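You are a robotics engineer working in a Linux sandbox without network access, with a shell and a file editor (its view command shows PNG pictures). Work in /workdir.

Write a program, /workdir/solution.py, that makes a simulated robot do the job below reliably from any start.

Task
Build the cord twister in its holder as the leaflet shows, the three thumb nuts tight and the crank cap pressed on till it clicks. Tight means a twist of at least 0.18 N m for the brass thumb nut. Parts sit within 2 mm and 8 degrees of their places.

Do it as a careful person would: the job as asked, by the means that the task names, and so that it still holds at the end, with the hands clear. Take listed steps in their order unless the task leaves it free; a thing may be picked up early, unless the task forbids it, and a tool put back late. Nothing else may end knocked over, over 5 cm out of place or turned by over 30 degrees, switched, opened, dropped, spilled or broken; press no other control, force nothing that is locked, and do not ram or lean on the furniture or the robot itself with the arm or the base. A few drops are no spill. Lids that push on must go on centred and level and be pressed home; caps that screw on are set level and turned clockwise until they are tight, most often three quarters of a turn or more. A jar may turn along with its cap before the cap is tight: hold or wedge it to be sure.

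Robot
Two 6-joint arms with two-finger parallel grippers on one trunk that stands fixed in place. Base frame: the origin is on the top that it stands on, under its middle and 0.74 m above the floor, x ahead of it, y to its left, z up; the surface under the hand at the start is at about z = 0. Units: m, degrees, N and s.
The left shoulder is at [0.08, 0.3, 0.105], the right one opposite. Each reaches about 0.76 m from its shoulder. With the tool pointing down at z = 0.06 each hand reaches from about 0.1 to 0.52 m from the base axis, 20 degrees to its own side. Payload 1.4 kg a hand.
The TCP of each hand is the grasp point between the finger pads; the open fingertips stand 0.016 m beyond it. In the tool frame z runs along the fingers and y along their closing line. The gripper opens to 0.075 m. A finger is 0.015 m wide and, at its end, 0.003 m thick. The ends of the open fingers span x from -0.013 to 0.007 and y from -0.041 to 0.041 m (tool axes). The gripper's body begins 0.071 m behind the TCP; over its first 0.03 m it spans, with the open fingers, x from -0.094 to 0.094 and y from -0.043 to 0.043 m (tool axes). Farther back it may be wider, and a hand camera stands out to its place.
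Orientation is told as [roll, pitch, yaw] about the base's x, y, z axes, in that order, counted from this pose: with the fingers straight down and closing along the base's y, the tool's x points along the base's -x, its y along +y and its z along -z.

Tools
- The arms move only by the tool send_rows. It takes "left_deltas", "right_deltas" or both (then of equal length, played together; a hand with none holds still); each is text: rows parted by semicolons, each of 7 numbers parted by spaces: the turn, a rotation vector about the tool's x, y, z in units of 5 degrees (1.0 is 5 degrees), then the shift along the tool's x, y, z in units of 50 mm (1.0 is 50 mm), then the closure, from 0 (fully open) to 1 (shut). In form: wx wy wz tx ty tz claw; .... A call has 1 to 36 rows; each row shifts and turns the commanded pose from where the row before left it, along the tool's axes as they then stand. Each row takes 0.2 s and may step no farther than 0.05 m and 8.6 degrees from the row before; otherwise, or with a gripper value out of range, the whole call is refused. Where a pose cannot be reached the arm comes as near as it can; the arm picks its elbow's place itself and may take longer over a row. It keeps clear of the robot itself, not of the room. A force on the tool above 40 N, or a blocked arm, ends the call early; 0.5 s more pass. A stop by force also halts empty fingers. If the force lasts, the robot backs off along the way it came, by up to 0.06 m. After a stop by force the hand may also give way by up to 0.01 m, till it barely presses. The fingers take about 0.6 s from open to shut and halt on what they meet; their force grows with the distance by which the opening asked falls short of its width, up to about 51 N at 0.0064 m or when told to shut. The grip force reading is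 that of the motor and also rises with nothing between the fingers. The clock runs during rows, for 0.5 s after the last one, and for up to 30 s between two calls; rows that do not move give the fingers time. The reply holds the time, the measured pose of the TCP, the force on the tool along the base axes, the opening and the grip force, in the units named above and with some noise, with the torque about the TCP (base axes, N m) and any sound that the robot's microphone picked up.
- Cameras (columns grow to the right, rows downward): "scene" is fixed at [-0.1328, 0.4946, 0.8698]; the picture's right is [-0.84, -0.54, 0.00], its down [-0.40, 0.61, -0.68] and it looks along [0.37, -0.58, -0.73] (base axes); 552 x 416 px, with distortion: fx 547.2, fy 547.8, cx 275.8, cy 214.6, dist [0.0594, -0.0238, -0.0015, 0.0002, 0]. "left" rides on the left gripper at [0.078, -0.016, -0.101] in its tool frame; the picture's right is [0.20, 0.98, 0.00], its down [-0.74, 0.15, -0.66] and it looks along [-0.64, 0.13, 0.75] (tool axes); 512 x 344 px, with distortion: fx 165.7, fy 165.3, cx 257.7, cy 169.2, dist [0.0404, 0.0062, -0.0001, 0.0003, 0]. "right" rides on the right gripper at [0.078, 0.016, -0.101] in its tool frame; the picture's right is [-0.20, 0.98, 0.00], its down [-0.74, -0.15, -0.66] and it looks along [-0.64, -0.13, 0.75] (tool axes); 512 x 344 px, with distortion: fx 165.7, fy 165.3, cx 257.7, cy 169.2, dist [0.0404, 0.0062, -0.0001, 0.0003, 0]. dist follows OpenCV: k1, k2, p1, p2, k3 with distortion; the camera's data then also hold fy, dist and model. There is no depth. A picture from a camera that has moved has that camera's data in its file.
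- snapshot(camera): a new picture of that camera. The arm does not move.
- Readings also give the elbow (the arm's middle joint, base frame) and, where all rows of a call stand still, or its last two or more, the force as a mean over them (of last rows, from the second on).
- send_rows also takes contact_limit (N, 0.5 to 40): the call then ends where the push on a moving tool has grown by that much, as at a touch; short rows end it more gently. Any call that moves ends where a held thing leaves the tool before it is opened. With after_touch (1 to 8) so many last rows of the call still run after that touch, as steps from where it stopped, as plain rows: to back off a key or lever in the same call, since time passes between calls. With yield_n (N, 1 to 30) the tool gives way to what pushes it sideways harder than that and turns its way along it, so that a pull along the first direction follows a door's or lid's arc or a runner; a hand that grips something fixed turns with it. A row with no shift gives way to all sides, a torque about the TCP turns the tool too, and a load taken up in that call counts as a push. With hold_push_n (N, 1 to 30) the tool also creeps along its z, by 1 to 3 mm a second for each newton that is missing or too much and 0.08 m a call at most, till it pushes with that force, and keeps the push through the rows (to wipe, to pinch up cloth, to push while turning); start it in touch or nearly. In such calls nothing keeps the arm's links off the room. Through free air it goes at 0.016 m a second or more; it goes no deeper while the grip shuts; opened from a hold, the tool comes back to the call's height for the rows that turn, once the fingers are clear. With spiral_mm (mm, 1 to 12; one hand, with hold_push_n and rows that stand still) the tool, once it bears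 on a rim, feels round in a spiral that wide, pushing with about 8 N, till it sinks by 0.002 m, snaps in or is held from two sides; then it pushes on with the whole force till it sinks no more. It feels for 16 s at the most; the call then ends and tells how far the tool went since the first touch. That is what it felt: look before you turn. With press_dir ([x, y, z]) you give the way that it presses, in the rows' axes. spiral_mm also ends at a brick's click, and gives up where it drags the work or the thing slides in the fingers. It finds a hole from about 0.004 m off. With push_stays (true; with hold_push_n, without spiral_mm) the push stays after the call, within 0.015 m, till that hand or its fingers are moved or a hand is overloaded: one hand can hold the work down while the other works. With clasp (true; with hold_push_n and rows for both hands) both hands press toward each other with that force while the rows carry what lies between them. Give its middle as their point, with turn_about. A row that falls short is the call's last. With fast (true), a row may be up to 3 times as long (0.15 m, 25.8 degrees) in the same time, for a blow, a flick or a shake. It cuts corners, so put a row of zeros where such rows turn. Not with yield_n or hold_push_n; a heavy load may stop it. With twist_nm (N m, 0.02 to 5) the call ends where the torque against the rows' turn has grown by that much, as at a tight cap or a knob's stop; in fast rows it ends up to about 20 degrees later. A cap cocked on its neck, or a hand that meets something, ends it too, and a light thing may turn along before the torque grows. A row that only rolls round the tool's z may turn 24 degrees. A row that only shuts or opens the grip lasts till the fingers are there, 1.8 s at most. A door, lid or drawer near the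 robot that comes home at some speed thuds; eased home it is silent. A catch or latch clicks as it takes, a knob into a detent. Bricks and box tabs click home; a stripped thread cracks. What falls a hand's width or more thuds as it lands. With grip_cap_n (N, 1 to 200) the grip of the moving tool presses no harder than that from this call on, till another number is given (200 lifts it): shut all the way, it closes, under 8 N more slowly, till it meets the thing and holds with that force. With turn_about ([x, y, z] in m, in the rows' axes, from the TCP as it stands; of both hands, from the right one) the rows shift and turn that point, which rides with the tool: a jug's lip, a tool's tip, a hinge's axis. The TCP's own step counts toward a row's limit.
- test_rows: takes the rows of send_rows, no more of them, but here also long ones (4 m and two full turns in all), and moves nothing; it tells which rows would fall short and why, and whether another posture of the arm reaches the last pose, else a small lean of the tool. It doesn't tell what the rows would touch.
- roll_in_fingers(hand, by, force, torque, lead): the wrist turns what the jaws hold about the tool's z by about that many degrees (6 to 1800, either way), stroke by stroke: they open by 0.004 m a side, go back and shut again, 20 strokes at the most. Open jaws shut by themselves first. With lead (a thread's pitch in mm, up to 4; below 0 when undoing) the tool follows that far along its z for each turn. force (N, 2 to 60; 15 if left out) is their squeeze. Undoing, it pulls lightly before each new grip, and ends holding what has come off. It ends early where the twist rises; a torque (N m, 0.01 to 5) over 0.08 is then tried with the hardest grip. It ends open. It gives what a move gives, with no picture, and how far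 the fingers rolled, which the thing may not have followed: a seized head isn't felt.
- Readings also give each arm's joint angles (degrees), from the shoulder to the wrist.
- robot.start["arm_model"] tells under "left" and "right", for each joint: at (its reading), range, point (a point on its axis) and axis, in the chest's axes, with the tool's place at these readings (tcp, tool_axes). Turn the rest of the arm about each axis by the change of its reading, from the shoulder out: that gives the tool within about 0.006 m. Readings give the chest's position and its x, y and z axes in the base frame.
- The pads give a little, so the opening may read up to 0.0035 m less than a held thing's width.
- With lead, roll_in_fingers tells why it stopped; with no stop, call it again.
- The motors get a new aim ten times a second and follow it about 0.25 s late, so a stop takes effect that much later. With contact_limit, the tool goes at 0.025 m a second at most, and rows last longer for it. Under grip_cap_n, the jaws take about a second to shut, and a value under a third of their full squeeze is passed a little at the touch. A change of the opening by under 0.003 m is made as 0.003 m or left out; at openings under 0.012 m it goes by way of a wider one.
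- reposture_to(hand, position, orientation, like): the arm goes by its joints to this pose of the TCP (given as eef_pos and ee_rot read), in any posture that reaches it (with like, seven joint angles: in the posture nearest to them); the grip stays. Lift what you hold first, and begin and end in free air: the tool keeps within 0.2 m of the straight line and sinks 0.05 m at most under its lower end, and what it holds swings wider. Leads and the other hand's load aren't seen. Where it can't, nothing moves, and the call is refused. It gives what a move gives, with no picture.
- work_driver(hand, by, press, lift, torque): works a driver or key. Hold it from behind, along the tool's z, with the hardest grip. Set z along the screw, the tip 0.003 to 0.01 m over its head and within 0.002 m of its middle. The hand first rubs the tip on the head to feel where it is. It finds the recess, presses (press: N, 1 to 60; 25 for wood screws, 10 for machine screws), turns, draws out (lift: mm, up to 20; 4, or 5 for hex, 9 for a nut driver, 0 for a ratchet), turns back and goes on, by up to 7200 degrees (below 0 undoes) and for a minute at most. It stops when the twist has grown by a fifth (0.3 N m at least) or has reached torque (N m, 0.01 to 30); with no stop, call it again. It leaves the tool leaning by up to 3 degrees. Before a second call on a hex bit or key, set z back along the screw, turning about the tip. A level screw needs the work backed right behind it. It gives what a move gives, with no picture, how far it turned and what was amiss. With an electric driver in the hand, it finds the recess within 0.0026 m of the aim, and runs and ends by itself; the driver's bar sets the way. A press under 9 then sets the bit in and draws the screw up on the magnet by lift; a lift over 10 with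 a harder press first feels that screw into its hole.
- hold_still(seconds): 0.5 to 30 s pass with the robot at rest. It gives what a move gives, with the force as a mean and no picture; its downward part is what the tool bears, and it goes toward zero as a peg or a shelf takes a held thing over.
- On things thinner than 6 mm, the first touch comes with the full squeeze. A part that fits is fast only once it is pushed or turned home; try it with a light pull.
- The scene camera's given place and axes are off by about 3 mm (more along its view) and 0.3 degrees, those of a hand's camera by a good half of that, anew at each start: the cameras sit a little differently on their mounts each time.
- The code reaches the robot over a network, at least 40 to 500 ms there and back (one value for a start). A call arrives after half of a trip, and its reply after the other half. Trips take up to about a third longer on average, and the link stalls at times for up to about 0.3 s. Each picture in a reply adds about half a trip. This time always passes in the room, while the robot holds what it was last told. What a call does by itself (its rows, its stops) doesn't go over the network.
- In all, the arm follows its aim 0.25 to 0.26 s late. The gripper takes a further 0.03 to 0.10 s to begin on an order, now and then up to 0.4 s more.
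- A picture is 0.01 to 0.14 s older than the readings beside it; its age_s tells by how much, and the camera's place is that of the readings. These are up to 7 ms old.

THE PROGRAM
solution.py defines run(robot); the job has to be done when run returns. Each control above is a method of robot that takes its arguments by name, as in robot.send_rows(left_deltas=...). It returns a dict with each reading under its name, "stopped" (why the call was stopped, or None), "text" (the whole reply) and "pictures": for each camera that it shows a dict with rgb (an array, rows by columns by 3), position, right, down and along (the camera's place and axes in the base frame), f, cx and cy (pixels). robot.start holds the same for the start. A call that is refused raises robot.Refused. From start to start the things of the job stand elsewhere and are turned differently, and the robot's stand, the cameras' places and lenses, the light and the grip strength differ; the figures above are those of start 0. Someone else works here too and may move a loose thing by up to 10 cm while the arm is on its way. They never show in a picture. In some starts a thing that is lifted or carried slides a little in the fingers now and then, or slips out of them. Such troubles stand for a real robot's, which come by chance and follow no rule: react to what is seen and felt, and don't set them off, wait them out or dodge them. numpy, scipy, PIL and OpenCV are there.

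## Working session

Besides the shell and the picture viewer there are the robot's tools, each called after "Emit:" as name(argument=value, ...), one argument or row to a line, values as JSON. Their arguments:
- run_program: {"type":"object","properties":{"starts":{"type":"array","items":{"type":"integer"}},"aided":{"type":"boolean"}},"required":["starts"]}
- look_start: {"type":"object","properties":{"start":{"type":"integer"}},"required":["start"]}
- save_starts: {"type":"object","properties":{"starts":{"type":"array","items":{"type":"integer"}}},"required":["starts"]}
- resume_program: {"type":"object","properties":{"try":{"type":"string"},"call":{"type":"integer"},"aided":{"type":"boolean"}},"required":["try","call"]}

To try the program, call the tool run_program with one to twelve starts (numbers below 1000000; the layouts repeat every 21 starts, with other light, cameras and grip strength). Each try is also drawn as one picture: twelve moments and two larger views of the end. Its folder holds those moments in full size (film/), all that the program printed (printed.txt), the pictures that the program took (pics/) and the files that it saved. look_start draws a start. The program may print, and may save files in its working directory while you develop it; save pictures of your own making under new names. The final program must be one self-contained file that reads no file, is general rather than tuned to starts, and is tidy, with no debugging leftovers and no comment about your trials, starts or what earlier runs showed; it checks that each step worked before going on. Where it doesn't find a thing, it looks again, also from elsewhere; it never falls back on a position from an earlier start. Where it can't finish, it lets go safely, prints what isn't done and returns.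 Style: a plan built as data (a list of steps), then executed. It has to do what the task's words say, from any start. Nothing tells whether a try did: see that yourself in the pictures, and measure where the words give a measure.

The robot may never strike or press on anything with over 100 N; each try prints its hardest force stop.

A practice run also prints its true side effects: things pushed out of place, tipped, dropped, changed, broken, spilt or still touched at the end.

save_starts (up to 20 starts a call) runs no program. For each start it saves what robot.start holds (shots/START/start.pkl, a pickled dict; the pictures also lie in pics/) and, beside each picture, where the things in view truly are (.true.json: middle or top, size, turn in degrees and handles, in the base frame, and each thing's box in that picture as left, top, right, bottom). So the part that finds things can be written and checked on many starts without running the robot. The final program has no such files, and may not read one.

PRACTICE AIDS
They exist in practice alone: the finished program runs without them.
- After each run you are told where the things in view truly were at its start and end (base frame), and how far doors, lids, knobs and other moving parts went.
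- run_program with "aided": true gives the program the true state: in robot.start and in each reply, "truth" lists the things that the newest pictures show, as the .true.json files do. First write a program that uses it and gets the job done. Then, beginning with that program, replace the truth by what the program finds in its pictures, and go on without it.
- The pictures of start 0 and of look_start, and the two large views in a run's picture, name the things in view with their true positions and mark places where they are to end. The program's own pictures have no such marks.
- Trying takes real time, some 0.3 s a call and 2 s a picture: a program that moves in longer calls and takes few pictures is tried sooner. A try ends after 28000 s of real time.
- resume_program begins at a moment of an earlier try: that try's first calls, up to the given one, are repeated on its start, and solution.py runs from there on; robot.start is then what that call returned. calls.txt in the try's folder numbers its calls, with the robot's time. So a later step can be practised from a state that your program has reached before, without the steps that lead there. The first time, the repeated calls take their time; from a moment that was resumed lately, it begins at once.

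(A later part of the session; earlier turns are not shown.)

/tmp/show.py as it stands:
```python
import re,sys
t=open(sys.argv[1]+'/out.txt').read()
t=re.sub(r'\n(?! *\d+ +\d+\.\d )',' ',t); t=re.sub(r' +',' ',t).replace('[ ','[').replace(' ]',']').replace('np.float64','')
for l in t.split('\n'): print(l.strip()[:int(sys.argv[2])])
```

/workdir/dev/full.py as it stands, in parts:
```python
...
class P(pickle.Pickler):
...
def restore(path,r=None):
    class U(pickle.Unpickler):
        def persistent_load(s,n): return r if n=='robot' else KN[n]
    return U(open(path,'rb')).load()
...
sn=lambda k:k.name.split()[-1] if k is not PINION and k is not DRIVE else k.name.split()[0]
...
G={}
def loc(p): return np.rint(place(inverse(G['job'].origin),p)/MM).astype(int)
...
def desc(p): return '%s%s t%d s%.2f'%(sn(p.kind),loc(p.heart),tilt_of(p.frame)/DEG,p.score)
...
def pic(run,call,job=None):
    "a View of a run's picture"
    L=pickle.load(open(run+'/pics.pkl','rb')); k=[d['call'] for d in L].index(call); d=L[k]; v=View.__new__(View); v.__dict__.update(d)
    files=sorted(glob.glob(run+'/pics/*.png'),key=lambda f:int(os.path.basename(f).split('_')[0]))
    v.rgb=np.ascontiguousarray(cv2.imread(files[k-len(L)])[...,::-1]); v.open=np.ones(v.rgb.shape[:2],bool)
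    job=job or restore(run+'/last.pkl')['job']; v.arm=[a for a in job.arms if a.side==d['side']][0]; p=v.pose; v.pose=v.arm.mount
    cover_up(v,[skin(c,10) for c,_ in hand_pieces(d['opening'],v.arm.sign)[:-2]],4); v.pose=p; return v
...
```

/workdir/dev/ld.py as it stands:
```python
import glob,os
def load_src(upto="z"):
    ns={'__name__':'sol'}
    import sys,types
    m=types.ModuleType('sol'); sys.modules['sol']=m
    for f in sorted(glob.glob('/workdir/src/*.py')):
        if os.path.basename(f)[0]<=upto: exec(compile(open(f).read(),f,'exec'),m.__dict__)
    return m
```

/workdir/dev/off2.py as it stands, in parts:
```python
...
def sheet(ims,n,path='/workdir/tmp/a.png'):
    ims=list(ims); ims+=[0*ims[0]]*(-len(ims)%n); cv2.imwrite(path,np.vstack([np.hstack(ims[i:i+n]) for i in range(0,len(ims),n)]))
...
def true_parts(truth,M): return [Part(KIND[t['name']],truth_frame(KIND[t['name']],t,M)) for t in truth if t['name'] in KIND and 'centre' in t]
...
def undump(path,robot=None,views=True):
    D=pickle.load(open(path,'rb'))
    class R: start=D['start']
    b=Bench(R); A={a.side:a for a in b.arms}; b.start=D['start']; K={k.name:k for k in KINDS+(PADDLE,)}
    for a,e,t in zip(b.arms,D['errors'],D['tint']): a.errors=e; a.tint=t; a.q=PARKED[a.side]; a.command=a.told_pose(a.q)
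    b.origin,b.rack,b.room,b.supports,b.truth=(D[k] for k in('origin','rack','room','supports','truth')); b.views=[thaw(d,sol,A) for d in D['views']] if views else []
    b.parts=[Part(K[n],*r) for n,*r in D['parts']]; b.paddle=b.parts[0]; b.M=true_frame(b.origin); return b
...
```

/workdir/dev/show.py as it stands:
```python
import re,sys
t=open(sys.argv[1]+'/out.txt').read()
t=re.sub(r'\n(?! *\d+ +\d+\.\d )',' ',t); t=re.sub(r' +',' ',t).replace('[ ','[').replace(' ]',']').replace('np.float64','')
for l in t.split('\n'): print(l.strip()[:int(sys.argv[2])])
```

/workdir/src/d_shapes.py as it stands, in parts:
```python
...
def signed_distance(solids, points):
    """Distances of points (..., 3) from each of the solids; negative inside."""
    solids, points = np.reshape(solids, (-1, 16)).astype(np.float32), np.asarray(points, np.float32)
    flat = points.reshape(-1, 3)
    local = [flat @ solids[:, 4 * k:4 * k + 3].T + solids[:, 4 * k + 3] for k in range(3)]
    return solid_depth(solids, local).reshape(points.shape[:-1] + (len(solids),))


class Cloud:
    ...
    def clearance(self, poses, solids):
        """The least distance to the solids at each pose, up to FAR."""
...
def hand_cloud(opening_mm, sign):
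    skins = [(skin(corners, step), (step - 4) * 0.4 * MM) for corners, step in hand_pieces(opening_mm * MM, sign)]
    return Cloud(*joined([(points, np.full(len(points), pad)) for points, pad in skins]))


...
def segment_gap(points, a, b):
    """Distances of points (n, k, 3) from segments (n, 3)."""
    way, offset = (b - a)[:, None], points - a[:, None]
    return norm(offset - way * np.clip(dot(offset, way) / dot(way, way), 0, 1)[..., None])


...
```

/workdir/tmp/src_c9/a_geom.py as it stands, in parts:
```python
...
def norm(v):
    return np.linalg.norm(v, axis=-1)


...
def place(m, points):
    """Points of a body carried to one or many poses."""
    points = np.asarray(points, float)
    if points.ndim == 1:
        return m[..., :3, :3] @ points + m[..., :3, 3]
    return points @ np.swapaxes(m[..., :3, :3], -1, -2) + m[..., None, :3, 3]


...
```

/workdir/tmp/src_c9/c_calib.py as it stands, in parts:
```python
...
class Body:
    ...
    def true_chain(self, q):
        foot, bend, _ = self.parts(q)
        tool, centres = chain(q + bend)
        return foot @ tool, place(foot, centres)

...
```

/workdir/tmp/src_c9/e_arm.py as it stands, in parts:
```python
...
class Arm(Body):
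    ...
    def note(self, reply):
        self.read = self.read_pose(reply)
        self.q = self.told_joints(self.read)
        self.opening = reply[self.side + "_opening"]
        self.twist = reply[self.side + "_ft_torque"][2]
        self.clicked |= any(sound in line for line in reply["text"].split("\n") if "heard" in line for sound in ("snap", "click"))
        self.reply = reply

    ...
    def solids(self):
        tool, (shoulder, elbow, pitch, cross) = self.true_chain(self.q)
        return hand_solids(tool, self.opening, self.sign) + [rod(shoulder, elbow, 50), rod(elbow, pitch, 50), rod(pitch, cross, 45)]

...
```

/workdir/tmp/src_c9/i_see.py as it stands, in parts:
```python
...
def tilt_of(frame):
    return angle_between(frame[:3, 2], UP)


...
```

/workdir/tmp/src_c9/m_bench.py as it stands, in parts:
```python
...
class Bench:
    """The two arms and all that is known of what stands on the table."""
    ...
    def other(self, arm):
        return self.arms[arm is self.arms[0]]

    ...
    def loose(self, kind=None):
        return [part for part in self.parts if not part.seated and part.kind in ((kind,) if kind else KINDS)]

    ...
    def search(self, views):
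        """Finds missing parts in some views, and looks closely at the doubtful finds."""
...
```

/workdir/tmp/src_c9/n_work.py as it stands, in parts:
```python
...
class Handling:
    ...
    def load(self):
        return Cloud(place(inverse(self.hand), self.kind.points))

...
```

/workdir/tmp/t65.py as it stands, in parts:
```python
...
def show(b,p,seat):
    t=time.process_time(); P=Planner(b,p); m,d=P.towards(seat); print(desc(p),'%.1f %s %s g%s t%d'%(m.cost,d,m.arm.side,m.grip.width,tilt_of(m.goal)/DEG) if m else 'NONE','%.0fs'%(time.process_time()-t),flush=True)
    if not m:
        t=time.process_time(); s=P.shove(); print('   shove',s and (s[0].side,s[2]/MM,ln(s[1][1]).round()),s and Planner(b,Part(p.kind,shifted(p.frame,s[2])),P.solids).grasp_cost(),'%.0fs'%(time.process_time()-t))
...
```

```bash
cd /workdir; export OMP_NUM_THREADS=1 OPENBLAS_NUM_THREADS=1
(timeout 560 python dev/fake.py 42,43,44,45,25,47,27,49,50,51 0 0 > tmp/fa.txt 2>&1 &) ; timeout 560 python dev/fake.py 52,32,33,13,14,36,37,38,39,40,41 0 0 > tmp/fb.txt 2>&1; sleep 5; cat tmp/fa.txt tmp/fb.txt | cut -c1-260
```

```text
  61    85 HIT right -5.3 30 None [-149  -40   62]
  63    86 HIT right -4.7 3 None [-142  -42   36]
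  90   134 HIT right -28.4 31 pinion [-233 -277   42]
  92   135 HIT right -30.2 4 pinion [-233 -277   33]
 366   494 HIT right -13.2 35 None [-184  -48   58]
== 42 0 True 16 t962 cpu45 bu-1r bu1 bu1 bu4 pi-0r pi2 pi0 pi1 dr1 sp-0 sp-0 sp-0 co-0 nu-0 nu-0 nu-0 r150 r210 r210 cr1r cr1 ca-0r ca4
== 43 0 True 16 t1036 cpu45 LIFTr nu1r bu4 bu3 bu2 pi0r pi1 pi0 pi2 dr0 sp0 sp3r sp2 sp-0 co2 nu-0 nu5r nu2 nu-0 r120 r180 r210 cr7 ca0
== 44 0 True 16 t913 cpu24 bu2 bu1 bu1 pi-0r pi2 pi0 pi1r pi0 dr0 sp1 sp-0 sp-0 co1 nu-0 nu-0 nu1 r120 r210 r210 cr0 ca0
 151   203 HIT right -22.6 5 pinion [-166 -154   51]
 152   211 HIT right -19.3 33 pinion [-27 -36 129]
 153   211 TROUBLE pinion 3: a pinion spindle has slid too far in the fingers
 155   220 HIT right -12.0 36 pinion [-210 -241   43]
 157   222 HIT right -11.8 4 pinion [-210 -241   34]
 158   223 HIT right -11.7 3 pinion [-210 -241   38]
 169   234 HIT right -14.0 5 pinion [-209 -243   48]
 170   240 HIT right -10.8 27 pinion [-23 -34 130]
 171   240 TROUBLE pinion 3: a pinion spindle has slid too far in the fingers
== 45 0 True 16 t1019 cpu45 bu1 bu1 bu1r bu1 pi-1r pi1 pi3 pi3 pi2 pi1 dr0 sp-0r sp4 sp-0 sp-0 co-0 nu-0 nu-0 nu0 r240 r210 r240 cr9r cr1 ca0
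== 25 0 True 16 t1087 cpu54 LIFTr nu0r nu1r bu1 bu3 bu-1r bu1 pi-1r pi-1r pi2 pi0 pi1 dr0 sp-0 sp6 sp3 co-0 nu-0 nu-0 nu1 r150 r210 r240 cr1r cr0 ca0
== 47 0 True 16 t1077 cpu50 LIFTr ca-0r nu1r bu1 bu3 bu1r bu1 pi-0r pi1 pi1r pi0 pi1 dr0 sp8 sp1 sp-0 co1 nu-0 nu-0 nu1 l120 r180 r210 cr4 ca1
== 27 0 True 16 t1037 cpu54 LIFTl sp-1r ca-0r bu3r bu1 bu1 bu1 pi-0r pi2 pi-0r pi0 pi0 dr0 sp0 sp-0 sp-0 co1 nu-0 nu-0 nu-0 r120 r210 r210 cr0 ca0
== 49 0 True 16 t957 cpu46 sp3r bu1 bu1 bu1 pi-0r pi2 pi4r pi0 pi2 dr0 sp0r sp3 sp3 sp0 co0 nu-0 nu3 nu0 r120 r210 r210 cr0 ca0
== 50 0 True 16 t1025 cpu32 LIFTr ca-0r bu3 bu1 bu3 pi4 pi-0r pi1 pi0 dr0 sp-0 sp0 sp-0 co0 nu-0 nu-0 nu2 r120 r210 r210 cr1r cr0 ca0
 166   265 HIT right -23.8 5 pinion [-192  -82   49]
 167   273 HIT right -22.0 36 pinion [-20 -35 132]
 593  1031 TROUBLE crank cap: a crank cap has slid too far in the fingers
 611  1056 TROUBLE crank cap: a crank cap has slid too far in the fingers
 629  1080 TROUBLE crank cap: a crank cap has slid too far in the fingers
 647  1105 TROUBLE crank cap: a crank cap has slid too far in the fingers
 665  1129 TROUBLE crank cap: a crank cap has slid too far in the fingers
 683  1153 TROUBLE crank cap: a crank cap has slid too far in the fingers
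 701  1177 TROUBLE crank cap: a crank cap has slid too far in the fingers
 719  1202 TROUBLE crank cap: a crank cap has slid too far in the fingers
 719  1202 FAILED crank cap it went wrong too often
== 51 0 False 16 t1221 cpu103 bu1 bu1 bu1 pi1r pi2 pi1 pi6r pi1 dr0 sp0 sp-0 sp-0 co1 nu-0 nu1 nu0 l90 r150 r210 cr1 ca1r ca5r ca5 ca5 ca5 ca5 ca5 ca5 ca8 ca8
== 52 0 True 16 t975 cpu63 bu1 bu1 bu1 pi-0r pi2 pi1r pi0 pi1 dr1 sp-0 sp-0 sp-0 co-0 nu5 nu0 nu2 r210 r210 r240 cr0 ca-0r ca5r ca4
 164   250 HIT right -7.1 7 None [-232  -91   61]
 431   602 SHOVE nut[-190 -233    8] t0 s0.80 ('right', array([-17.3,  46.9,   0. ])) 4s
== 32 0 True 16 t1066 cpu57 LIFTr sp-1r nu-0r pi0r bu1 bu1 bu1 pi-0r pi1 pi1 pi4 dr0 sp0 sp-0 sp-0 co1 nu-0 nuX nu0 nuX nu0 l120 r210 r210 cr2 ca0
 179   269 SHOVE pinion[ 55 241  18] t90 s0.80 ('left', array([ 8.8, 49.2,  0. ])) 3s
== 33 0 True 16 t1059 cpu56 LIFTr nu1r bu1 bu1 bu3 piX pi4 piX pi3r piX pi0 piX pi-1r pi1 dr0 sp-0 sp3 sp-0 co-0 nu-0 nu5 nu-0 r150 r210 r210 cr-0r cr0 ca0
== 13 0 True 16 t1169 cpu75 LIFTr sp2r sp3r nu5r bu1 bu1 bu1 pi-1r pi2 pi2r pi0 pi0r pi0 dr0 sp-0 sp-0 sp0 co-0 nu2 nu-0 nu1 r150 r210 r240 cr0 ca0
== 14 0 True 16 t944 cpu27 bu3 bu1 bu1 pi-0r pi2 pi-0r pi0 pi4 dr0 sp-0 sp0 sp-0 co1 nu-0 nu-0 nu-0 r120 r210 r210 cr0 ca1
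 296   430 SHOVE spacer[-203 -167   14] t0 s0.80 ('right', array([36.3, 34.4,  0. ])) 3s
 300   442 HIT right -6.6 15 paddle [-170 -146   24]
 314   478 SHOVE spacer[-203 -167   14] t0 s0.80 ('right', array([  9.7, -49.1,   0. ])) 10s
 319   497 HIT right -6.5 15 paddle [-189 -205   24]
 332   526 SHOVE spacer[-203 -167   14] t0 s0.80 ('right', array([20.4, 45.6,  0. ])) 3s
 336   535 HIT right -6.7 14 paddle [-181 -136   24]
 350   571 SHOVE spacer[-203 -167   14] t0 s0.80 ('right', array([12.3, 48.5,  0. ])) 8s
 355   587 HIT right -6.4 14 paddle [-186 -132   24]
 369   623 SHOVE spacer[-203 -167   14] t0 s0.80 ('right', array([34.9, 35.8,  0. ])) 3s
 374   641 HIT right -6.5 15 paddle [-171 -144   25]
 376   646 HIT right -5.3 14 paddle [-205 -176   35]
 387   667 SHOVE spacer[-203 -167   14] t0 s0.80 ('right', array([ 9.6, 49.1,  0. ])) 8s
 391   679 HIT right -6.4 15 paddle [-191 -131   25]
 392   680 TROUBLE spacer 3: no good hold was found for a spacer
 404   707 SHOVE spacer[-203 -167   14] t0 s0.80 ('right', array([24.4, 43.6,  0. ])) 3s
 408   718 HIT right -6.6 15 paddle [-180 -136   25]
 412   728 HIT right -5.0 20 paddle [-211 -161   34]
 422   751 SHOVE spacer[-203 -167   14] t0 s0.80 ('right', array([ 7.5, 49.4,  0. ])) 5s
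 427   768 HIT right -6.5 14 paddle [-192 -131   25]
 440   794 SHOVE spacer[-203 -167   14] t0 s0.80 ('right', array([13.6, 48.1,  0. ])) 3s
 444   807 HIT right -6.7 15 paddle [-186 -131   25]
 458   842 SHOVE spacer[-203 -167   14] t0 s0.80 ('right', array([24.7, 43.4,  0. ])) 5s
 463   859 HIT right -6.4 14 paddle [-177 -136   24]
 476   885 SHOVE spacer[-203 -167   14] t0 s0.80 ('right', array([21.2, 45.3,  0. ])) 6s
 480   895 HIT right -6.6 14 paddle [-179 -134   24]
 494   927 SHOVE spacer[-203 -167   14] t0 s0.80 ('right', array([24.7, 43.5,  0. ])) 3s
 499   944 HIT right -6.4 15 paddle [-179 -138   25]
 500   945 TROUBLE spacer 3: no good hold was found for a spacer
 513   979 SHOVE spacer[-203 -167   14] t0 s0.80 ('right', array([16.2, 47.3,  0. ])) 4s
 517   991 HIT right -6.7 14 paddle [-186 -132   25]
 530  1017 SHOVE spacer[-203 -167   14] t0 s0.80 ('right', array([-1.2, 50. ,  0. ])) 6s
 534  1030 HIT right -6.8 15 paddle [-197 -133   24]
```

```bash
cd /workdir; export OMP_NUM_THREADS=1 OPENBLAS_NUM_THREADS=1
tail -n 22 tmp/fb.txt | grep -v "HIT\|SHOVE" | cut -c1-260
(python dev/fake.py 51 0 0 v > tmp/fa.txt 2>&1 &) ; python dev/fake.py 45 0 0 v > tmp/fb.txt 2>&1; grep -n -A14 "STEP pinion 3" tmp/fb.txt | cut -c1-200; sleep 45; grep -A8 "STEP crank cap" tmp/fa.txt | cut -c1-200;  grep -B3 -A4 "HIT" tmp/fa.txt | cut -c1-200
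```

```text
 392   680 TROUBLE spacer 3: no good hold was found for a spacer
 500   945 TROUBLE spacer 3: no good hold was found for a spacer
16: 144   193 STEP pinion 3
17- 144   193 PLAN pinion[-170 -151   15] t73 s0.80 right c2.9 g28 o36 to [-18 -31  32] t0 direct 0s
18- 151   203 HIT right -22.6 5 pinion [-166 -154   51]
19- 152   211 HIT right -19.3 33 pinion [-27 -36 129]
20- 153   211 TROUBLE pinion 3: a pinion spindle has slid too far in the fingers
21- 155   220 HIT right -12.0 36 pinion [-210 -241   43]
22- 157   222 HIT right -11.8 4 pinion [-210 -241   34]
23- 158   223 HIT right -11.7 3 pinion [-210 -241   38]
24- 162   226 PLAN pinion[-211 -236   16] t73 s0.80 right c2.1 g28 o36 to [-18 -31  32] t0 direct 0s
25- 169   234 HIT right -14.0 5 pinion [-209 -243   48]
26- 170   240 HIT right -10.8 27 pinion [-23 -34 130]
27- 171   240 TROUBLE pinion 3: a pinion spindle has slid too far in the fingers
28- 180   256 PLAN pinion[-199 -205   16] t73 s0.80 right c0.5 g28 o42 to [-18 -31  32] t0 direct 0s
29- 204   291 STEP drive gear
30- 210   306 PLAN drive[ 41 306  22] t0 s0.80 right c0.1 g10 o24 to [ 0  0 51] t0 direct 1s
 552   954 STEP crank cap
 552   954 PLAN cap[  15 -105    7] t180 s0.80 right c0.6 g16 o30 to [ 15 167  56] t180 relay 6s
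 568   983 PLAN cap[ 15 167  50] t180 s0.80 left c5.0 g16 o30 to [ 12 217  52] t90 relay 7s
 584  1012 PLAN cap[ 15 222  52] t89 s0.80 left c5.1 g16 o30 to [  0   0 122] t0 direct 7s
 593  1031 TROUBLE crank cap: a crank cap has slid too far in the fingers
 602  1044 PLAN cap[-210  193    8] t89 s0.80 left c5.1 g16 o30 to [  0   0 122] t0 direct 7s
 611  1056 TROUBLE crank cap: a crank cap has slid too far in the fingers
 620  1068 PLAN cap[-168  211    8] t90 s0.80 left c5.1 g16 o30 to [  0   0 122] t0 direct 9s
 629  1080 TROUBLE crank cap: a crank cap has slid too far in the fingers
 142   218 STEP pinion 3
 142   218 PLAN pinion[240 272  15] t73 s0.80 left c5.6 g28 o36 to [-205  -37    3] t73 relay 2s
 158   249 PLAN pinion[-194  -77   16] t73 s0.80 right c1.1 g28 o36 to [-18 -31  32] t0 direct 0s
 166   265 HIT right -23.8 5 pinion [-192  -82   49]
 167   273 HIT right -22.0 36 pinion [-20 -35 132]
 184   290 STEP drive gear
 186   293 PLAN drive[134  50  22] t0 s0.80 right c0.2 g10 o24 to [ 0  0 51] t0 direct 0s
 207   323 STEP spacer 1
 207   323 PLAN spacer[-238    5   14] t0 s0.80 right c0.3 g14 o28 to [26 45 59] t0 direct 0s
```

```bash
cd /workdir; export OMP_NUM_THREADS=1 OPENBLAS_NUM_THREADS=1
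python - <<'E'
import sys;sys.path.insert(0,'dev')
from off2 import *
for o in (0,9,13,14,15,16,17,20,22,24,25,26,27,28,30,34,36,42,75):
    c=hand_cloud(o,1); print(o,c.points.shape,np.sort(c.radii)[-4:]/MM, np.sort(hand_cloud(o,-1).radii)[-4:]/MM)
E
grep -n "== " tmp/fb.txt
```

```text
0 (32, 65, 3) [65.79 67.45 83.17 88.44] [68.14 70.5  83.17 88.44]
9 (32, 65, 3) [65.79 67.45 79.32 83.17] [68.14 70.5  79.32 83.17]
13 (32, 65, 3) [65.79 67.45 70.59 83.17] [68.14 70.5  70.59 83.17]
14 (32, 65, 3) [65.92 67.45 68.35 83.17] [68.14 68.35 70.5  83.17]
15 (32, 65, 3) [66.15 67.45 69.15 83.17] [68.14 69.15 70.5  83.17]
16 (32, 65, 3) [66.39 67.45 69.15 83.17] [68.14 69.15 70.5  83.17]
17 (32, 65, 3) [66.64 67.45 70.76 83.17] [68.14 70.5  70.76 83.17]
20 (32, 65, 3) [67.38 67.45 72.41 83.17] [68.14 70.5  72.41 83.17]
22 (32, 65, 3) [67.45 67.89 74.86 83.17] [68.14 70.5  74.86 83.17]
24 (32, 65, 3) [67.45 68.42 76.54 83.17] [68.42 70.5  76.54 83.17]
25 (32, 63, 3) [ 73.68  77.15  98.43 113.98] [ 73.68  77.15  92.55 104.87]
26 (32, 63, 3) [ 73.81  77.55  98.43 113.98] [ 73.81  77.55  92.55 104.87]
27 (32, 65, 3) [69.22 72.75 79.08 83.17] [70.5  72.75 79.08 83.17]
28 (32, 65, 3) [69.5  77.2  79.93 83.17] [70.5  77.2  79.93 83.17]
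30 (32, 65, 3) [68.62 70.05 80.85 83.17] [70.05 70.5  80.85 83.17]
34 (32, 65, 3) [71.2  80.03 83.17 91.91] [71.2  80.03 83.17 91.91]
36 (32, 65, 3) [71.79 77.28 79.73 83.17] [71.79 77.28 79.73 83.17]
42 (32, 63, 3) [ 82.19  84.18  98.43 113.98] [ 82.19  84.18  92.55 104.87]
75 (32, 65, 3) [ 83.17  96.8   98.52 100.12] [ 83.17  96.8   98.52 100.12]
55:== 45 0 True 16 t1019 cpu43 bu1 bu1 bu1r bu1 pi-1r pi1 pi3 pi3 pi2 pi1 dr0 sp-0r sp4 sp-0 sp-0 co-0 nu-0 nu-0 nu0 r240 r210 r240 cr9r cr1 ca0
```

```bash
cd /workdir; grep -h "robot's body\|out of reach" runs/04[01]_*/out.txt | cut -c1-330 | head; python dev/show.py runs/041_start37 200 | grep -v " miss \|open_end\| search 3 " | grep -B12 -A6 "robot's body" | head -60
```

```text
1288 2128.1    ! send_rows {} None ["right hand out of reach, approached as far as the arm can: row 1 (row 1: the arm would meet the robot's body; short by 0.004 m and 0.0 degrees)"]
1288 2128.1 TROUBLE bush 2: the right arm was out of reach
 239  823.2    ! send_rows {} None ["right hand out of reach, approached as far as the arm can: row 4 (row 4: the arm would meet the robot's body; short by 0.003 m and 4.0 degrees)"]
 239  823.2 TROUBLE find the parts: the right arm was out of reach
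 242  854.7    ! send_rows {} None ["right hand out of reach, approached as far as the arm can: row 19 (row 19: the arm would meet the robot's body; short by 0.006 m and 1.0 degrees)"]
 242  854.7 TROUBLE find the parts: the right arm was out of reach
 245  888.5    ! send_rows {} None ['right hand out of reach, approached as far as the arm can: row 23 (row 23: the arm would meet the other arm; short by 0.005 m and 1.0 degrees)']
 245  888.5 TROUBLE find the parts: the right arm was out of reach
 239  770.6    ! send_rows {} None ['right hand out of reach, approached as far as the arm can: row 20 (row 20: the arm would meet the other arm; short by 0.006 m and 4.0 degrees)']
 239  770.6 TROUBLE find the parts: the right arm was out of reach
1106 1810.9 HOME h1106
1108 1816.5 measure [1.5 -0.1 2.2 -0. 1.4 -0.] sd [0.7 0.4 1.1] off [-0.5 0.2 0.8] T[2. -0.1 -2.3] t1 0s
1156 1890.0 measure [-0. -0. 0.2 -0. -1.1 0.] sd [0.7 0.4 1.1] off [0.9 -1.4 0.7] T[2.1 -0.4 -2.4] t2 0s
1204 1962.7 measure [-0. -0.1 0. -0. -0.7 0.] sd [0.7 0.4 1.1] off [1. -1.1 0.8] T[2.2 -0.2 -2.9] t1 0s
1249 2031.9 TROUBLE bush 2: a brass bush did not find its seat
1252 2039.8 measure [-0.1 0.2 0.4 0. -1. 0.] sd [0.5 0.6 1.2] off [0. 0. -0.] T[-2.2 2.7 -3.2] t0 0s
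1258 2048.7 laid bush[-204 192 9] t0 s0.47 False T[8.8 -20.8 0.3] t0
1262 2059.3 inspect bush[-204 192 9] t0 s0.47 -> None None 1s
1270 2077.0 search 4 5s new ['bush[-242 130 9] t0 s0.58'] missing []
1274 2088.3 inspect bush[-242 130 9] t0 s0.58 -> None None 0s
1283 2109.2 search 4 5s new ['bush[-242 130 9] t0 s0.85'] missing []
1283 2109.2 PLAN bush[-242 130 9] t0 s0.85 right c0.9 g17 o31 [-0. -0. 26.] leans 0 0 to [-18 31 51] t0 direct 1s
1288 2128.1 ! send_rows {} None ["right hand out of reach, approached as far as the arm can: row 1 (row 1: the arm would meet the robot's body; short by 0.004 m and 0.0 degrees)"]
1288 2128.1 TROUBLE bush 2: the right arm was out of reach
1288 2128.1 FAILED it went wrong too often
1288 2128.1 END False cpu195 rss254
```

```bash
cd /workdir; export OMP_NUM_THREADS=1 OPENBLAS_NUM_THREADS=1
python - <<'E'
import sys;sys.path.insert(0,'dev')
from full import *
import re
for run in sorted(glob.glob('runs/04[01]_*')):
    t=open(run+'/out.txt').read()
    ev=[(int(m.group(1)),m.group(2)) for m in re.finditer(r'(?m)^ *(\d+) .*would meet (.*?);',t)]
    if not ev: continue
    C={c[0]:c for c in pickle.load(open(run+'/calls.pkl','rb'))}; j=restore(run+'/last.pkl')['job']
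    for n,w in ev:
        rep=C[n][3]; side=[k for k in C[n][2] if 'deltas' in k][0][:-7]; a=[x for x in j.arms if x.side==side][0]; o=j.other(a); a.note(rep); o.note(rep)
        tool,cen=a.true_chain(a.q[None]); hand=hand_cloud(30,a.sign); P=place(tool[0],hand.points.reshape(-1,3))
        print(run[-7:],n,w,'q',a.q/DEG,'oq',o.q/DEG,'tcp',tool[0,:3,3]/MM,'room',signed_distance(j.room[:6],P).min(0)/MM,'own',segment_gap(P[None],cen[:,0],cen[:,1]).min()/MM,(segment_gap(place(tool,hand.middles),cen[:,0],cen[:,1])-hand.radii-.03).min()/MM,
          'other',a.clearance(a.q,o.solids())/MM,'cen',np.rint(cen[0]/MM).tolist(),'ocen',np.rint(o.true_chain(o.q)[1]/MM).tolist())
E
```

```text
start37 1288 the robot's body q [ 88.4  19.3 100.4  54.5   0.9   4.1] oq [ 44.3 -40.  118.3  50.1   0.6   0.6] tcp [89.6  9.5 37.7] room [143.6 126.2 166.2 159.1   2.8   3.3] own 158.47044785042536 97.51321080798824 other [30.] cen [[62.0, -276.0, 98.0], [69.0, -189.0, 347.0], [90.0, 53.0, 278.0], [90.0, 53.0, 204.0]] ocen [[74.0, 310.0, 105.0], [-60.0, 199.0, 304.0], [112.0, 345.0, 416.0], [160.0, 384.0, 375.0]]
start40 239 the robot's body q [ 80.6  31.8  80.8  51.   -3.4 -88.7] oq [ 45.  -39.9 118.2  49.8  -0.1  -0.2] tcp [113.5 174.9  51.5] room [ 49.9  34.7 353.7 319.2  86.8  95.1] own 242.05511329535798 182.14568454917344 other [7.6] cen [[62.0, -281.0, 104.0], [83.0, -142.0, 328.0], [127.0, 103.0, 285.0], [132.0, 122.0, 214.0]] ocen [[74.0, 313.0, 105.0], [-50.0, 193.0, 304.0], [112.0, 350.0, 417.0], [155.0, 392.0, 374.0]]
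start40 242 the robot's body q [71.1 52.7 49.9 57.  58.7 16.7] oq [ 45.1 -39.9 118.2  49.8  -0.1  -0.2] tcp [101.1 217.1  86.4] room [ 29.1  54.3 332.3 297.2 110.  104.4] own 205.11756198525865 143.64810092869573 other [23.2] cen [[65.0, -282.0, 104.0], [134.0, -83.0, 263.0], [219.0, 155.0, 265.0], [228.0, 178.0, 196.0]] ocen [[74.0, 313.0, 105.0], [-50.0, 193.0, 304.0], [112.0, 350.0, 417.0], [155.0, 392.0, 374.0]]
start40 245 the other arm q [77.7 35.5 75.3 33.1 36.1 20.6] oq [ 45.1 -39.9 118.1  49.8  -0.1  -0.2] tcp [ 94.4 222.1  81. ] room [ 22.4  52.8 324.1 284.   99.8  83.3] own 248.92894538928522 203.20430299277072 other [-10.5] cen [[63.0, -281.0, 104.0], [94.0, -130.0, 318.0], [152.0, 113.0, 284.0], [163.0, 155.0, 224.0]] ocen [[74.0, 313.0, 105.0], [-50.0, 193.0, 304.0], [112.0, 350.0, 417.0], [155.0, 392.0, 375.0]]
start41 239 the other arm q [ 81.   38.6  58.1  47.4  -5.  -28. ] oq [ 46.6 -39.7 117.8  49.9  -1.2  -0.8] tcp [155.  226.4 113.6] room [ 49.1 100.7 354.6 338.4  86.7 120.8] own 234.10606727161402 178.02054818568578 other [18.2] cen [[63.0, -281.0, 102.0], [92.0, -118.0, 307.0], [139.0, 128.0, 337.0], [147.0, 168.0, 275.0]] ocen [[74.0, 315.0, 102.0], [-48.0, 194.0, 303.0], [111.0, 352.0, 418.0], [154.0, 395.0, 376.0]]
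```

```bash
cd /workdir; export OMP_NUM_THREADS=1 OPENBLAS_NUM_THREADS=1
cat > tmp/t100.py <<'E'
import sys;sys.path.insert(0,'/workdir/dev')
from full import *
Bench.inspect=lambda s,p,v=():None
for n in sys.argv[1].split(','):
    b=undump('/workdir/tmp/bench_%s.pkl'%n); G['job']=b; b.parts=[b.paddle]; t=time.process_time(); b.search(b.views); T=true_parts(b.truth,b.M); out=[]; used=[]
    for p in T:
        c=[q for q in b.loose() if q.kind is p.kind and norm(q.heart-p.heart)<.008 and q not in used]
        if not c: out.append('MISS %s%s t%d'%(sn(p.kind),loc(p.heart),tilt_of(p.frame)/DEG))
        else:
            used.append(c[0])
            if c[0].score<LIKELY: out.append('weak '+desc(c[0]))
    print(n,int(n)%21,'%.0fs'%(time.process_time()-t),*out,*['FALSE '+desc(q) for q in b.loose() if q not in used],sep=' | ',flush=True)
E
(python tmp/t100.py 42,43,44,45,25,47,27,49,50,51 > tmp/fa.txt 2>&1 &) ; python tmp/t100.py 52,32,33,13,14,36,37,38,39,40,41 > tmp/fb.txt 2>&1; sleep 3; cat tmp/fa.txt tmp/fb.txt | sed 's/  */ /g;s/\[ /[/g' | cut -c1-420
```

```text
Still running in the background as job /tmp/bash_jobs.1000/7b1216e8b514 (pid 9684).
```

```bash
cd /workdir; cat tmp/fa.txt tmp/fb.txt | sed 's/  */ /g;s/\[ /[/g' | cut -c1-420; ps aux | grep python | head
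```

```text
42 | 0 | 97s | MISS crank[-97 47 36] t0
43 | 1 | 51s | MISS drive[-145 134 19] t36 | FALSE drive[-139 144 20] t36 s0.76
44 | 2 | 51s
45 | 3 | 56s
25 | 4 | 51s
47 | 5 | 63s | MISS cap[33 -5 17] t0
27 | 6 | 72s | MISS spacer[-13 -38 24] t0 | MISS drive[-33 157 23] t36 | MISS cap[-15 40 17] t0 | FALSE drive[-43 167 24] t36 s0.77 | FALSE cap[5 91 8] t89 s0.33 | FALSE spacer[-15 40 24] t0 s0.38
49 | 7 | 47s
50 | 8 | 52s
52 | 10 | 59s
32 | 11 | 70s | MISS spacer[-36 1 24] t0 | MISS pinion[151 142 15] t80 | FALSE pinion[176 163 16] t73 s0.51 | FALSE spacer[-85 4 17] t90 s0.40
33 | 12 | 59s | MISS nut[10 -40 18] t0
13 | 13 | 46s
14 | 14 | 53s
36 | 15 | 81s | MISS nut[-27 -13 18] t0
37 | 16 | 60s | MISS cap[-43 -3 17] t0 | FALSE cap[-80 -14 40] t36 s0.37
38 | 17 | 63s | MISS cap[-54 -12 17] t0 | MISS nut[8 -19 18] t0 | FALSE cap[-5 351 6] t179 s0.31
39 | 18 | 66s | MISS pinion[106 324 15] t74 | MISS nut[-14 11 18] t0 | MISS spacer[38 -9 24] t0 | FALSE pinion[112 312 16] t72 s0.81 | FALSE spacer[-7 99 7] t89 s0.38
agent     9825  0.0  0.0   4320  2648 ?        S    08:25   0:00 grep python
```

```bash
cd /workdir; for n in 39 32 41 38 27; do echo "== $n"; python dev/show.py runs/041_start$n 230 | grep -v " miss \|open_end\| search 3 " | grep -A7 " aside " | head -9; done
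```

```text
== 39
172 542.3 aside right [-3 -345 111] T[-0.8 1.7 1.8] t3
178 557.6 TROUBLE lift the paddle off parts under it: cannot reshape array of size 43253760 into shape (0)
180 566.6 aside right [-32 -407 121]
186 583.3 TROUBLE lift the paddle off parts under it: cannot reshape array of size 42467328 into shape (0)
188 591.2 aside right [-12 -421 109]
194 609.3 TROUBLE lift the paddle off parts under it: cannot reshape array of size 39059456 into shape (0)
196 619.8 aside right [-15 -410 81]
202 634.6 TROUBLE lift the paddle off parts under it: cannot reshape array of size 42860544 into shape (0)
204 643.9 aside right [13 -387 88]
== 32
245 843.9 aside right [-2 -354 108]
251 857.9 STEP s3 clear the holder cpu283
255 881.6 inspect crank[-13 -139 34] t0 s0.56 -> crank[-12 -139 34] t0 s0.73 T[0.6 1.1 -0.3] t0 4s
263 911.7 inspect pinion[176 163 16] t73 s0.51 -> pinion[176 162 16] t73 s0.55 T[1. -0.4 -1.1] t80 8s
267 928.3 inspect nut[-220 -32 8] t0 s0.62 -> nut[-221 -34 8] t0 s0.82 T[-1. -0.5 0.] t0 1s
267 928.3 cost pinion[135 -52 16] t73 s0.67 0 True 20.0
267 928.3 cost nut[-17 44 18] t0 s0.84 0 True 20.0
267 928.3 cost spacer[-37 -1 24] t0 s0.66 0 True 20.0
== 41
309 1029.7 aside right [6 -337 112] T[0.3 -1.1 -0.4] t1
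315 1045.7 TROUBLE lift the paddle off parts under it: cannot reshape array of size 45875200 into shape (0)
317 1055.0 aside right [-21 -397 121] T[-0.2 -1.3 -0.1] t1
323 1071.4 TROUBLE lift the paddle off parts under it: cannot reshape array of size 45613056 into shape (0)
325 1080.9 aside right [0 -413 109] T[1. -0.2 -0.] t1
331 1096.1 TROUBLE lift the paddle off parts under it: cannot reshape array of size 47972352 into shape (0)
333 1103.3 aside right [-2 -403 83]
339 1117.3 TROUBLE lift the paddle off parts under it: cannot reshape array of size 39976960 into shape (0)
341 1124.8 aside right [23 -378 89] T[1.1 0.2 0.2] t1
== 38
112 302.5 aside right [60 -356 101] T[-0.2 -0.8 -0.5] t1
118 319.9 TROUBLE lift the paddle off parts under it: cannot reshape array of size 39845888 into shape (0)
120 327.4 aside right [63 -355 89]
126 343.0 TROUBLE lift the paddle off parts under it: cannot reshape array of size 43384832 into shape (0)
128 352.7 aside right [14 -438 106]
134 366.6 TROUBLE lift the paddle off parts under it: cannot reshape array of size 41418752 into shape (0)
136 373.6 aside right [0 -406 117]
142 388.8 TROUBLE lift the paddle off parts under it: cannot reshape array of size 45613056 into shape (0)
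144 396.9 aside right [-24 -445 114]
== 27
100 252.2 aside left [94 379 91] T[0.5 -1. -0.3] t1
106 265.7 TROUBLE lift the paddle off parts under it: cannot reshape array of size 33816576 into shape (0)
108 274.9 aside left [45 342 147]
114 291.5 TROUBLE lift the paddle off parts under it: cannot reshape array of size 40894464 into shape (0)
116 297.8 aside left [45 354 145]
122 313.9 TROUBLE lift the paddle off parts under it: cannot reshape array of size 38273024 into shape (0)
124 320.3 aside left [-2 376 156]
130 337.6 TROUBLE lift the paddle off parts under it: cannot reshape array of size 37617664 into shape (0)
132 348.2 aside left [38 358 125]
```

```bash
cd /workdir; export OMP_NUM_THREADS=1 OPENBLAS_NUM_THREADS=1
python - <<'E'
import sys;sys.path.insert(0,'dev')
from full import *
ims=[]
for run,calls in (('runs/041_start39',(174,176,178)),('runs/041_start32',(247,249,251))):
    L=pickle.load(open(run+'/pics.pkl','rb')); print([d['call'] for d in L if calls[0]-4<d['call']<calls[-1]+3])
    for c in calls:
        v=pic(run,c); ims.append(v.rgb[...,::-1])
sheet(ims,3)
E
```

```text
[174, 176, 178]
[247, 249, 251, 253]
```

View /workdir/tmp/a.png

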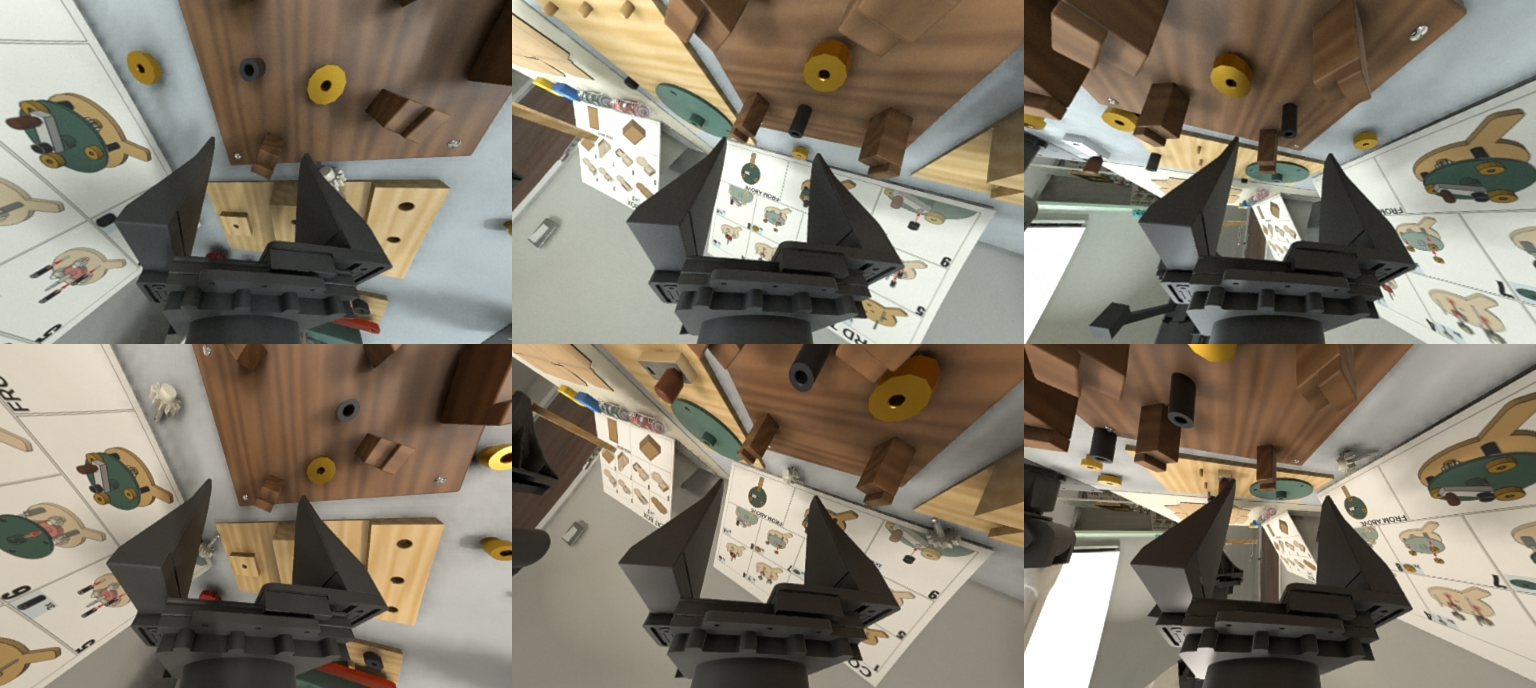

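```bash
cd /workdir; cat tmp/fa.txt tmp/fb.txt | sed 's/  */ /g;s/\[ /[/g' | cut -c1-300 | grep "^51\|^40\|^41"; python - <<'E'
import re,glob,subprocess,numpy as np
R={}
for run in sorted(glob.glob('runs/04[01]_*')):
    t=subprocess.run(['python','dev/show.py',run,'300'],capture_output=True,text=True).stdout
    for m in re.finditer(r'inspect .*-> (\w+)\[(.*?)\] t(\d+) s([\d.]+) T\[(.*?)\]',t):
        e=np.linalg.norm([float(x) for x in m.group(5).split()]); R.setdefault((m.group(1),e<9),[]).append((float(m.group(4)),run[-2:],m.group(2)) if e>=9 or float(m.group(4))<.6 else (float(m.group(4)),))
for k in sorted(R): print(k,len(R[k]),*[' '.join(map(str,x)) for x in sorted(R[k])[:12]],sep=' | ')
E
```

```text
51 | 9 | 64s
40 | 19 | 71s | MISS spacer[225 -273 14] t0 | MISS nut[4 9 18] t0
('bush', np.True_) | 5 | 0.78 | 0.78 | 0.8 | 0.81 | 0.88
('cap', np.False_) | 1 | 0.47 37 -87 -5 16
('cap', np.True_) | 3 | 0.47 27 -15 39 16 | 0.47 38 -54 -13 16 | 0.77
('crank', np.True_) | 2 | 0.73 | 0.73
('drive', np.True_) | 2 | 0.75 | 0.82
('nut', np.True_) | 4 | 0.65 | 0.74 | 0.82 | 0.87
('pinion', np.True_) | 4 | 0.55 32 176 162 16 | 0.65 | 0.68 | 0.84
('spacer', np.False_) | 2 | 0.47 40 -83 -4 17 | 0.47 41 -83 0 17
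('spacer', np.True_) | 1 | 0.65
```

```bash
cd /workdir; python dev/show.py runs/041_start32 210 | grep -v " miss \|open_end\| search 3 " | awk '$1>=940' | head -40;  python dev/show.py runs/041_start47 210 | grep -v " miss \|open_end\| search 3 " | grep -B4 -A3 "out of" | head -30
```

```text
956 2180.7 TROUBLE bush 1: a brass bush did not find its seat
959 2189.2 measure [-0.3 0. 0.2 0. -1.7 0.] sd [0.7 0.4 1.2] off [0.8 -1. -0.2] T[-0.2 0.2 -1.4] t2 0s
965 2196.7 laid bush[-182 -105 9] t2 s0.73 True T[-1. 0.2 0.1] t0
965 2196.7 PLAN bush[-173 -161 9] t0 s0.73 right c2.7 g17 o31 [-4. -0. 28.] leans 14 14 to [36 0 51] t0 direct 1s
974 2209.2 grasp ov0.66 open15.6 f53 [0.4 0.4 -0.]
975 2210.9 HOME h975
977 2218.7 measure [0. 0. 0.5 0. -1.7 0.] sd [0.6 0.5 1.4] off [0.7 -0.8 0.1] T[-0.3 0.4 0.3] t0 0s
998 2251.0 confirm ov0.88 T[-0.9 -0.1 0.3] t0
998 2251.0 STEP s6 bush 2 cpu383
998 2251.0 PLAN bush[-182 -105 9] t2 s0.73 right c0.8 g17 o31 [-0. -0. 26.] leans 2 0 to [-18 31 51] t0 direct 1s
1007 2268.3 grasp ov0.67 open15.7 f53 [1. 1.8 -0.1]
1008 2270.1 HOME h1008
1010 2275.8 measure [1.2 -0.2 2.8 -0. -1.3 -0.] sd [0.5 0.9 1.2] off [0.1 -0.9 -0.2] T[-0.5 2.9 -2.9] t90 0s
1058 2357.0 measure [0.3 -1.3 -0.1 -0.1 -2.3 -0.] sd [0.4 0.8 1.3] off [-0.9 0.1 -0.1] T[0.8 2.2 -2.6] t90 0s
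1106 2439.2 measure [0.9 -0.9 -0.3 -0. 0.8 -0.] sd [0.4 0.7 1.3] off [0.2 -0.4 -0.1] T[2.3 1.4 -2.3] t89 0s
1151 2516.5 TROUBLE bush 2: a brass bush did not find its seat
1151 2516.5 TROUBLE bush 2: out of the right arm's reach
1151 2516.5 TROUBLE bush 2: out of the right arm's reach
1151 2516.5 TROUBLE bush 2: out of the right arm's reach
1151 2516.5 TROUBLE bush 2: out of the right arm's reach
1151 2516.5 TROUBLE bush 2: out of the right arm's reach
1151 2516.5 TROUBLE bush 2: out of the right arm's reach
1151 2516.5 TROUBLE bush 2: out of the right arm's reach
1151 2516.5 FAILED it went wrong too often
1151 2516.5 END False cpu392 rss257
345 1023.0 PADDLE True [-0.1 0.1 0. 0. 0. 0.1] [] 3s
345 1023.0 STEP s5 bush 1 cpu293
345 1023.0 PLAN bush[147 21 9] t0 s0.81 right c3.1 g17 o31 [-0. -0. 26.] leans 0 0 to [36 0 51] t0 direct 1s
354 1039.7 grasp ov0.74 open15.6 f60 [0.9 -1.6 -0.]
354 1039.7 TROUBLE bush 1: out of the right arm's reach
357 1049.5 measure [-6.2 0.2 4.2 0. -20.4 0.] sd [1. 1.6 2.5] off [0. 0. 0.] T[0.6 -2.1 -6.9] t0 0s
363 1056.9 laid bush[-174 -122 9] t5 s0.80 True T[-1.1 -0.3 0.3] t0
363 1056.9 PLAN bush[-174 -122 9] t5 s0.80 right c0.9 g17 o31 [-0. -0. 26.] leans 5 0 to [36 0 51] t0 direct 1s
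```

```bash
cd /workdir; sed -n 39,85p src/c_calib.py; sed -n '/^def solve_chain/,/^def joint_axes/p' src/a_geom.py
```

```text
    def parts(self, q, errors=None):
        e = self.errors if errors is None else errors
        bend = e[:6] + e[18:24] * gravity_torques(q)
        return pose(turn(e[9:12]), self.foot + e[6:9]), bend, nudged(self.told_mount, e[12:18])

    @property
    def mount(self):
        return nudged(self.told_mount, self.errors[12:18])

    def true_chain(self, q):
        foot, bend, _ = self.parts(q)
        tool, centres = chain(q + bend)
        return foot @ tool, place(foot, centres)

    def true_pose(self, q):
        return self.true_chain(q)[0]

    def camera(self, q, errors=None):
        foot, bend, mount = self.parts(q, errors)
        return foot @ chain(q + bend)[0] @ mount

    def doubt(self, q):
        """The covariance of the camera's pose that the joints' play leaves."""
        slopes = difference(self.camera(q + np.diag(self.PLAY)), self.camera(q))
        return slopes.T @ slopes + np.diag(np.repeat((0.4 * MM, 0.05 * DEG), 3) ** 2)

    def joints(self, tool):
        """The readings at which the tool truly has the given poses; NaN out of reach."""
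        q = solve_chain(inverse(self.parts(np.zeros(6))[0]) @ tool)
        return q - self.parts(q - self.errors[:6])[1]

    def slack(self, q):
        """How far joints are from their limits and the wrist from standing over the foot; negative beyond that or out of reach."""
        room = np.minimum(q - self.limits[:, 0], self.limits[:, 1] - q).min(-1)
        outward = dot(chain(q)[1][..., 3, :], heading(q[..., 0]))
        return np.nan_to_num(np.minimum(room, 5 * (outward - 0.05)), nan=-1.0)


def feature_tracks(views):
    """Corners seen in three or more views: rows of (view, point), their pixels, and the points."""
    finder = cv2.SIFT_create(900, contrastThreshold=0.015, enable_precise_upscale=True)
    found = []
    for view in views:
        keys, codes = finder.detectAndCompute(cv2.cvtColor(view.rgb, cv2.COLOR_RGB2GRAY), view.open.astype(np.uint8))
        small = [i for i, key in enumerate(keys) if key.size < 12]
        pixels = np.array([keys[i].pt for i in small]).reshape(-1, 2)
        codes = np.sqrt(codes[small] / codes[small].sum(1, keepdims=True)) if len(small) > 20 else None
def solve_chain(tool):
    """Joint angles, elbow up, for tool poses over the arm's foot; NaN out of reach."""
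    cross = place(tool, -WRIST_TO_TCP)
    q1 = np.arctan2(cross[..., 1], cross[..., 0])
    m = axis_turn(2, -q1) @ tool[..., :3, :3] @ TOOL_DOWN
    slope = np.arctan2(m[..., 0, 2], m[..., 2, 2])
    q5 = -np.arcsin(np.clip(m[..., 1, 2], -1, 1))
    q6 = np.arctan2(m[..., 1, 0], m[..., 1, 1])
    out = np.hypot(cross[..., 0], cross[..., 1]) + WRIST * np.sin(slope) - SHOULDER[0]
    high = cross[..., 2] + WRIST * np.cos(slope) - SHOULDER[2]
    fore = norm(FOREARM)
    with np.errstate(invalid="ignore"):
        bend = np.arccos((out ** 2 + high ** 2 - UPPER_ARM ** 2 - fore ** 2) / (2 * UPPER_ARM * fore))
    q2 = np.arctan2(out, high) - np.arctan2(fore * np.sin(bend), UPPER_ARM + fore * np.cos(bend))
    q3 = bend + math.atan2(FOREARM[2], FOREARM[0])
    return np.stack([q1, q2, q3, slope + math.pi - q2 - q3, q5, q6], -1)


def joint_axes(q):
```

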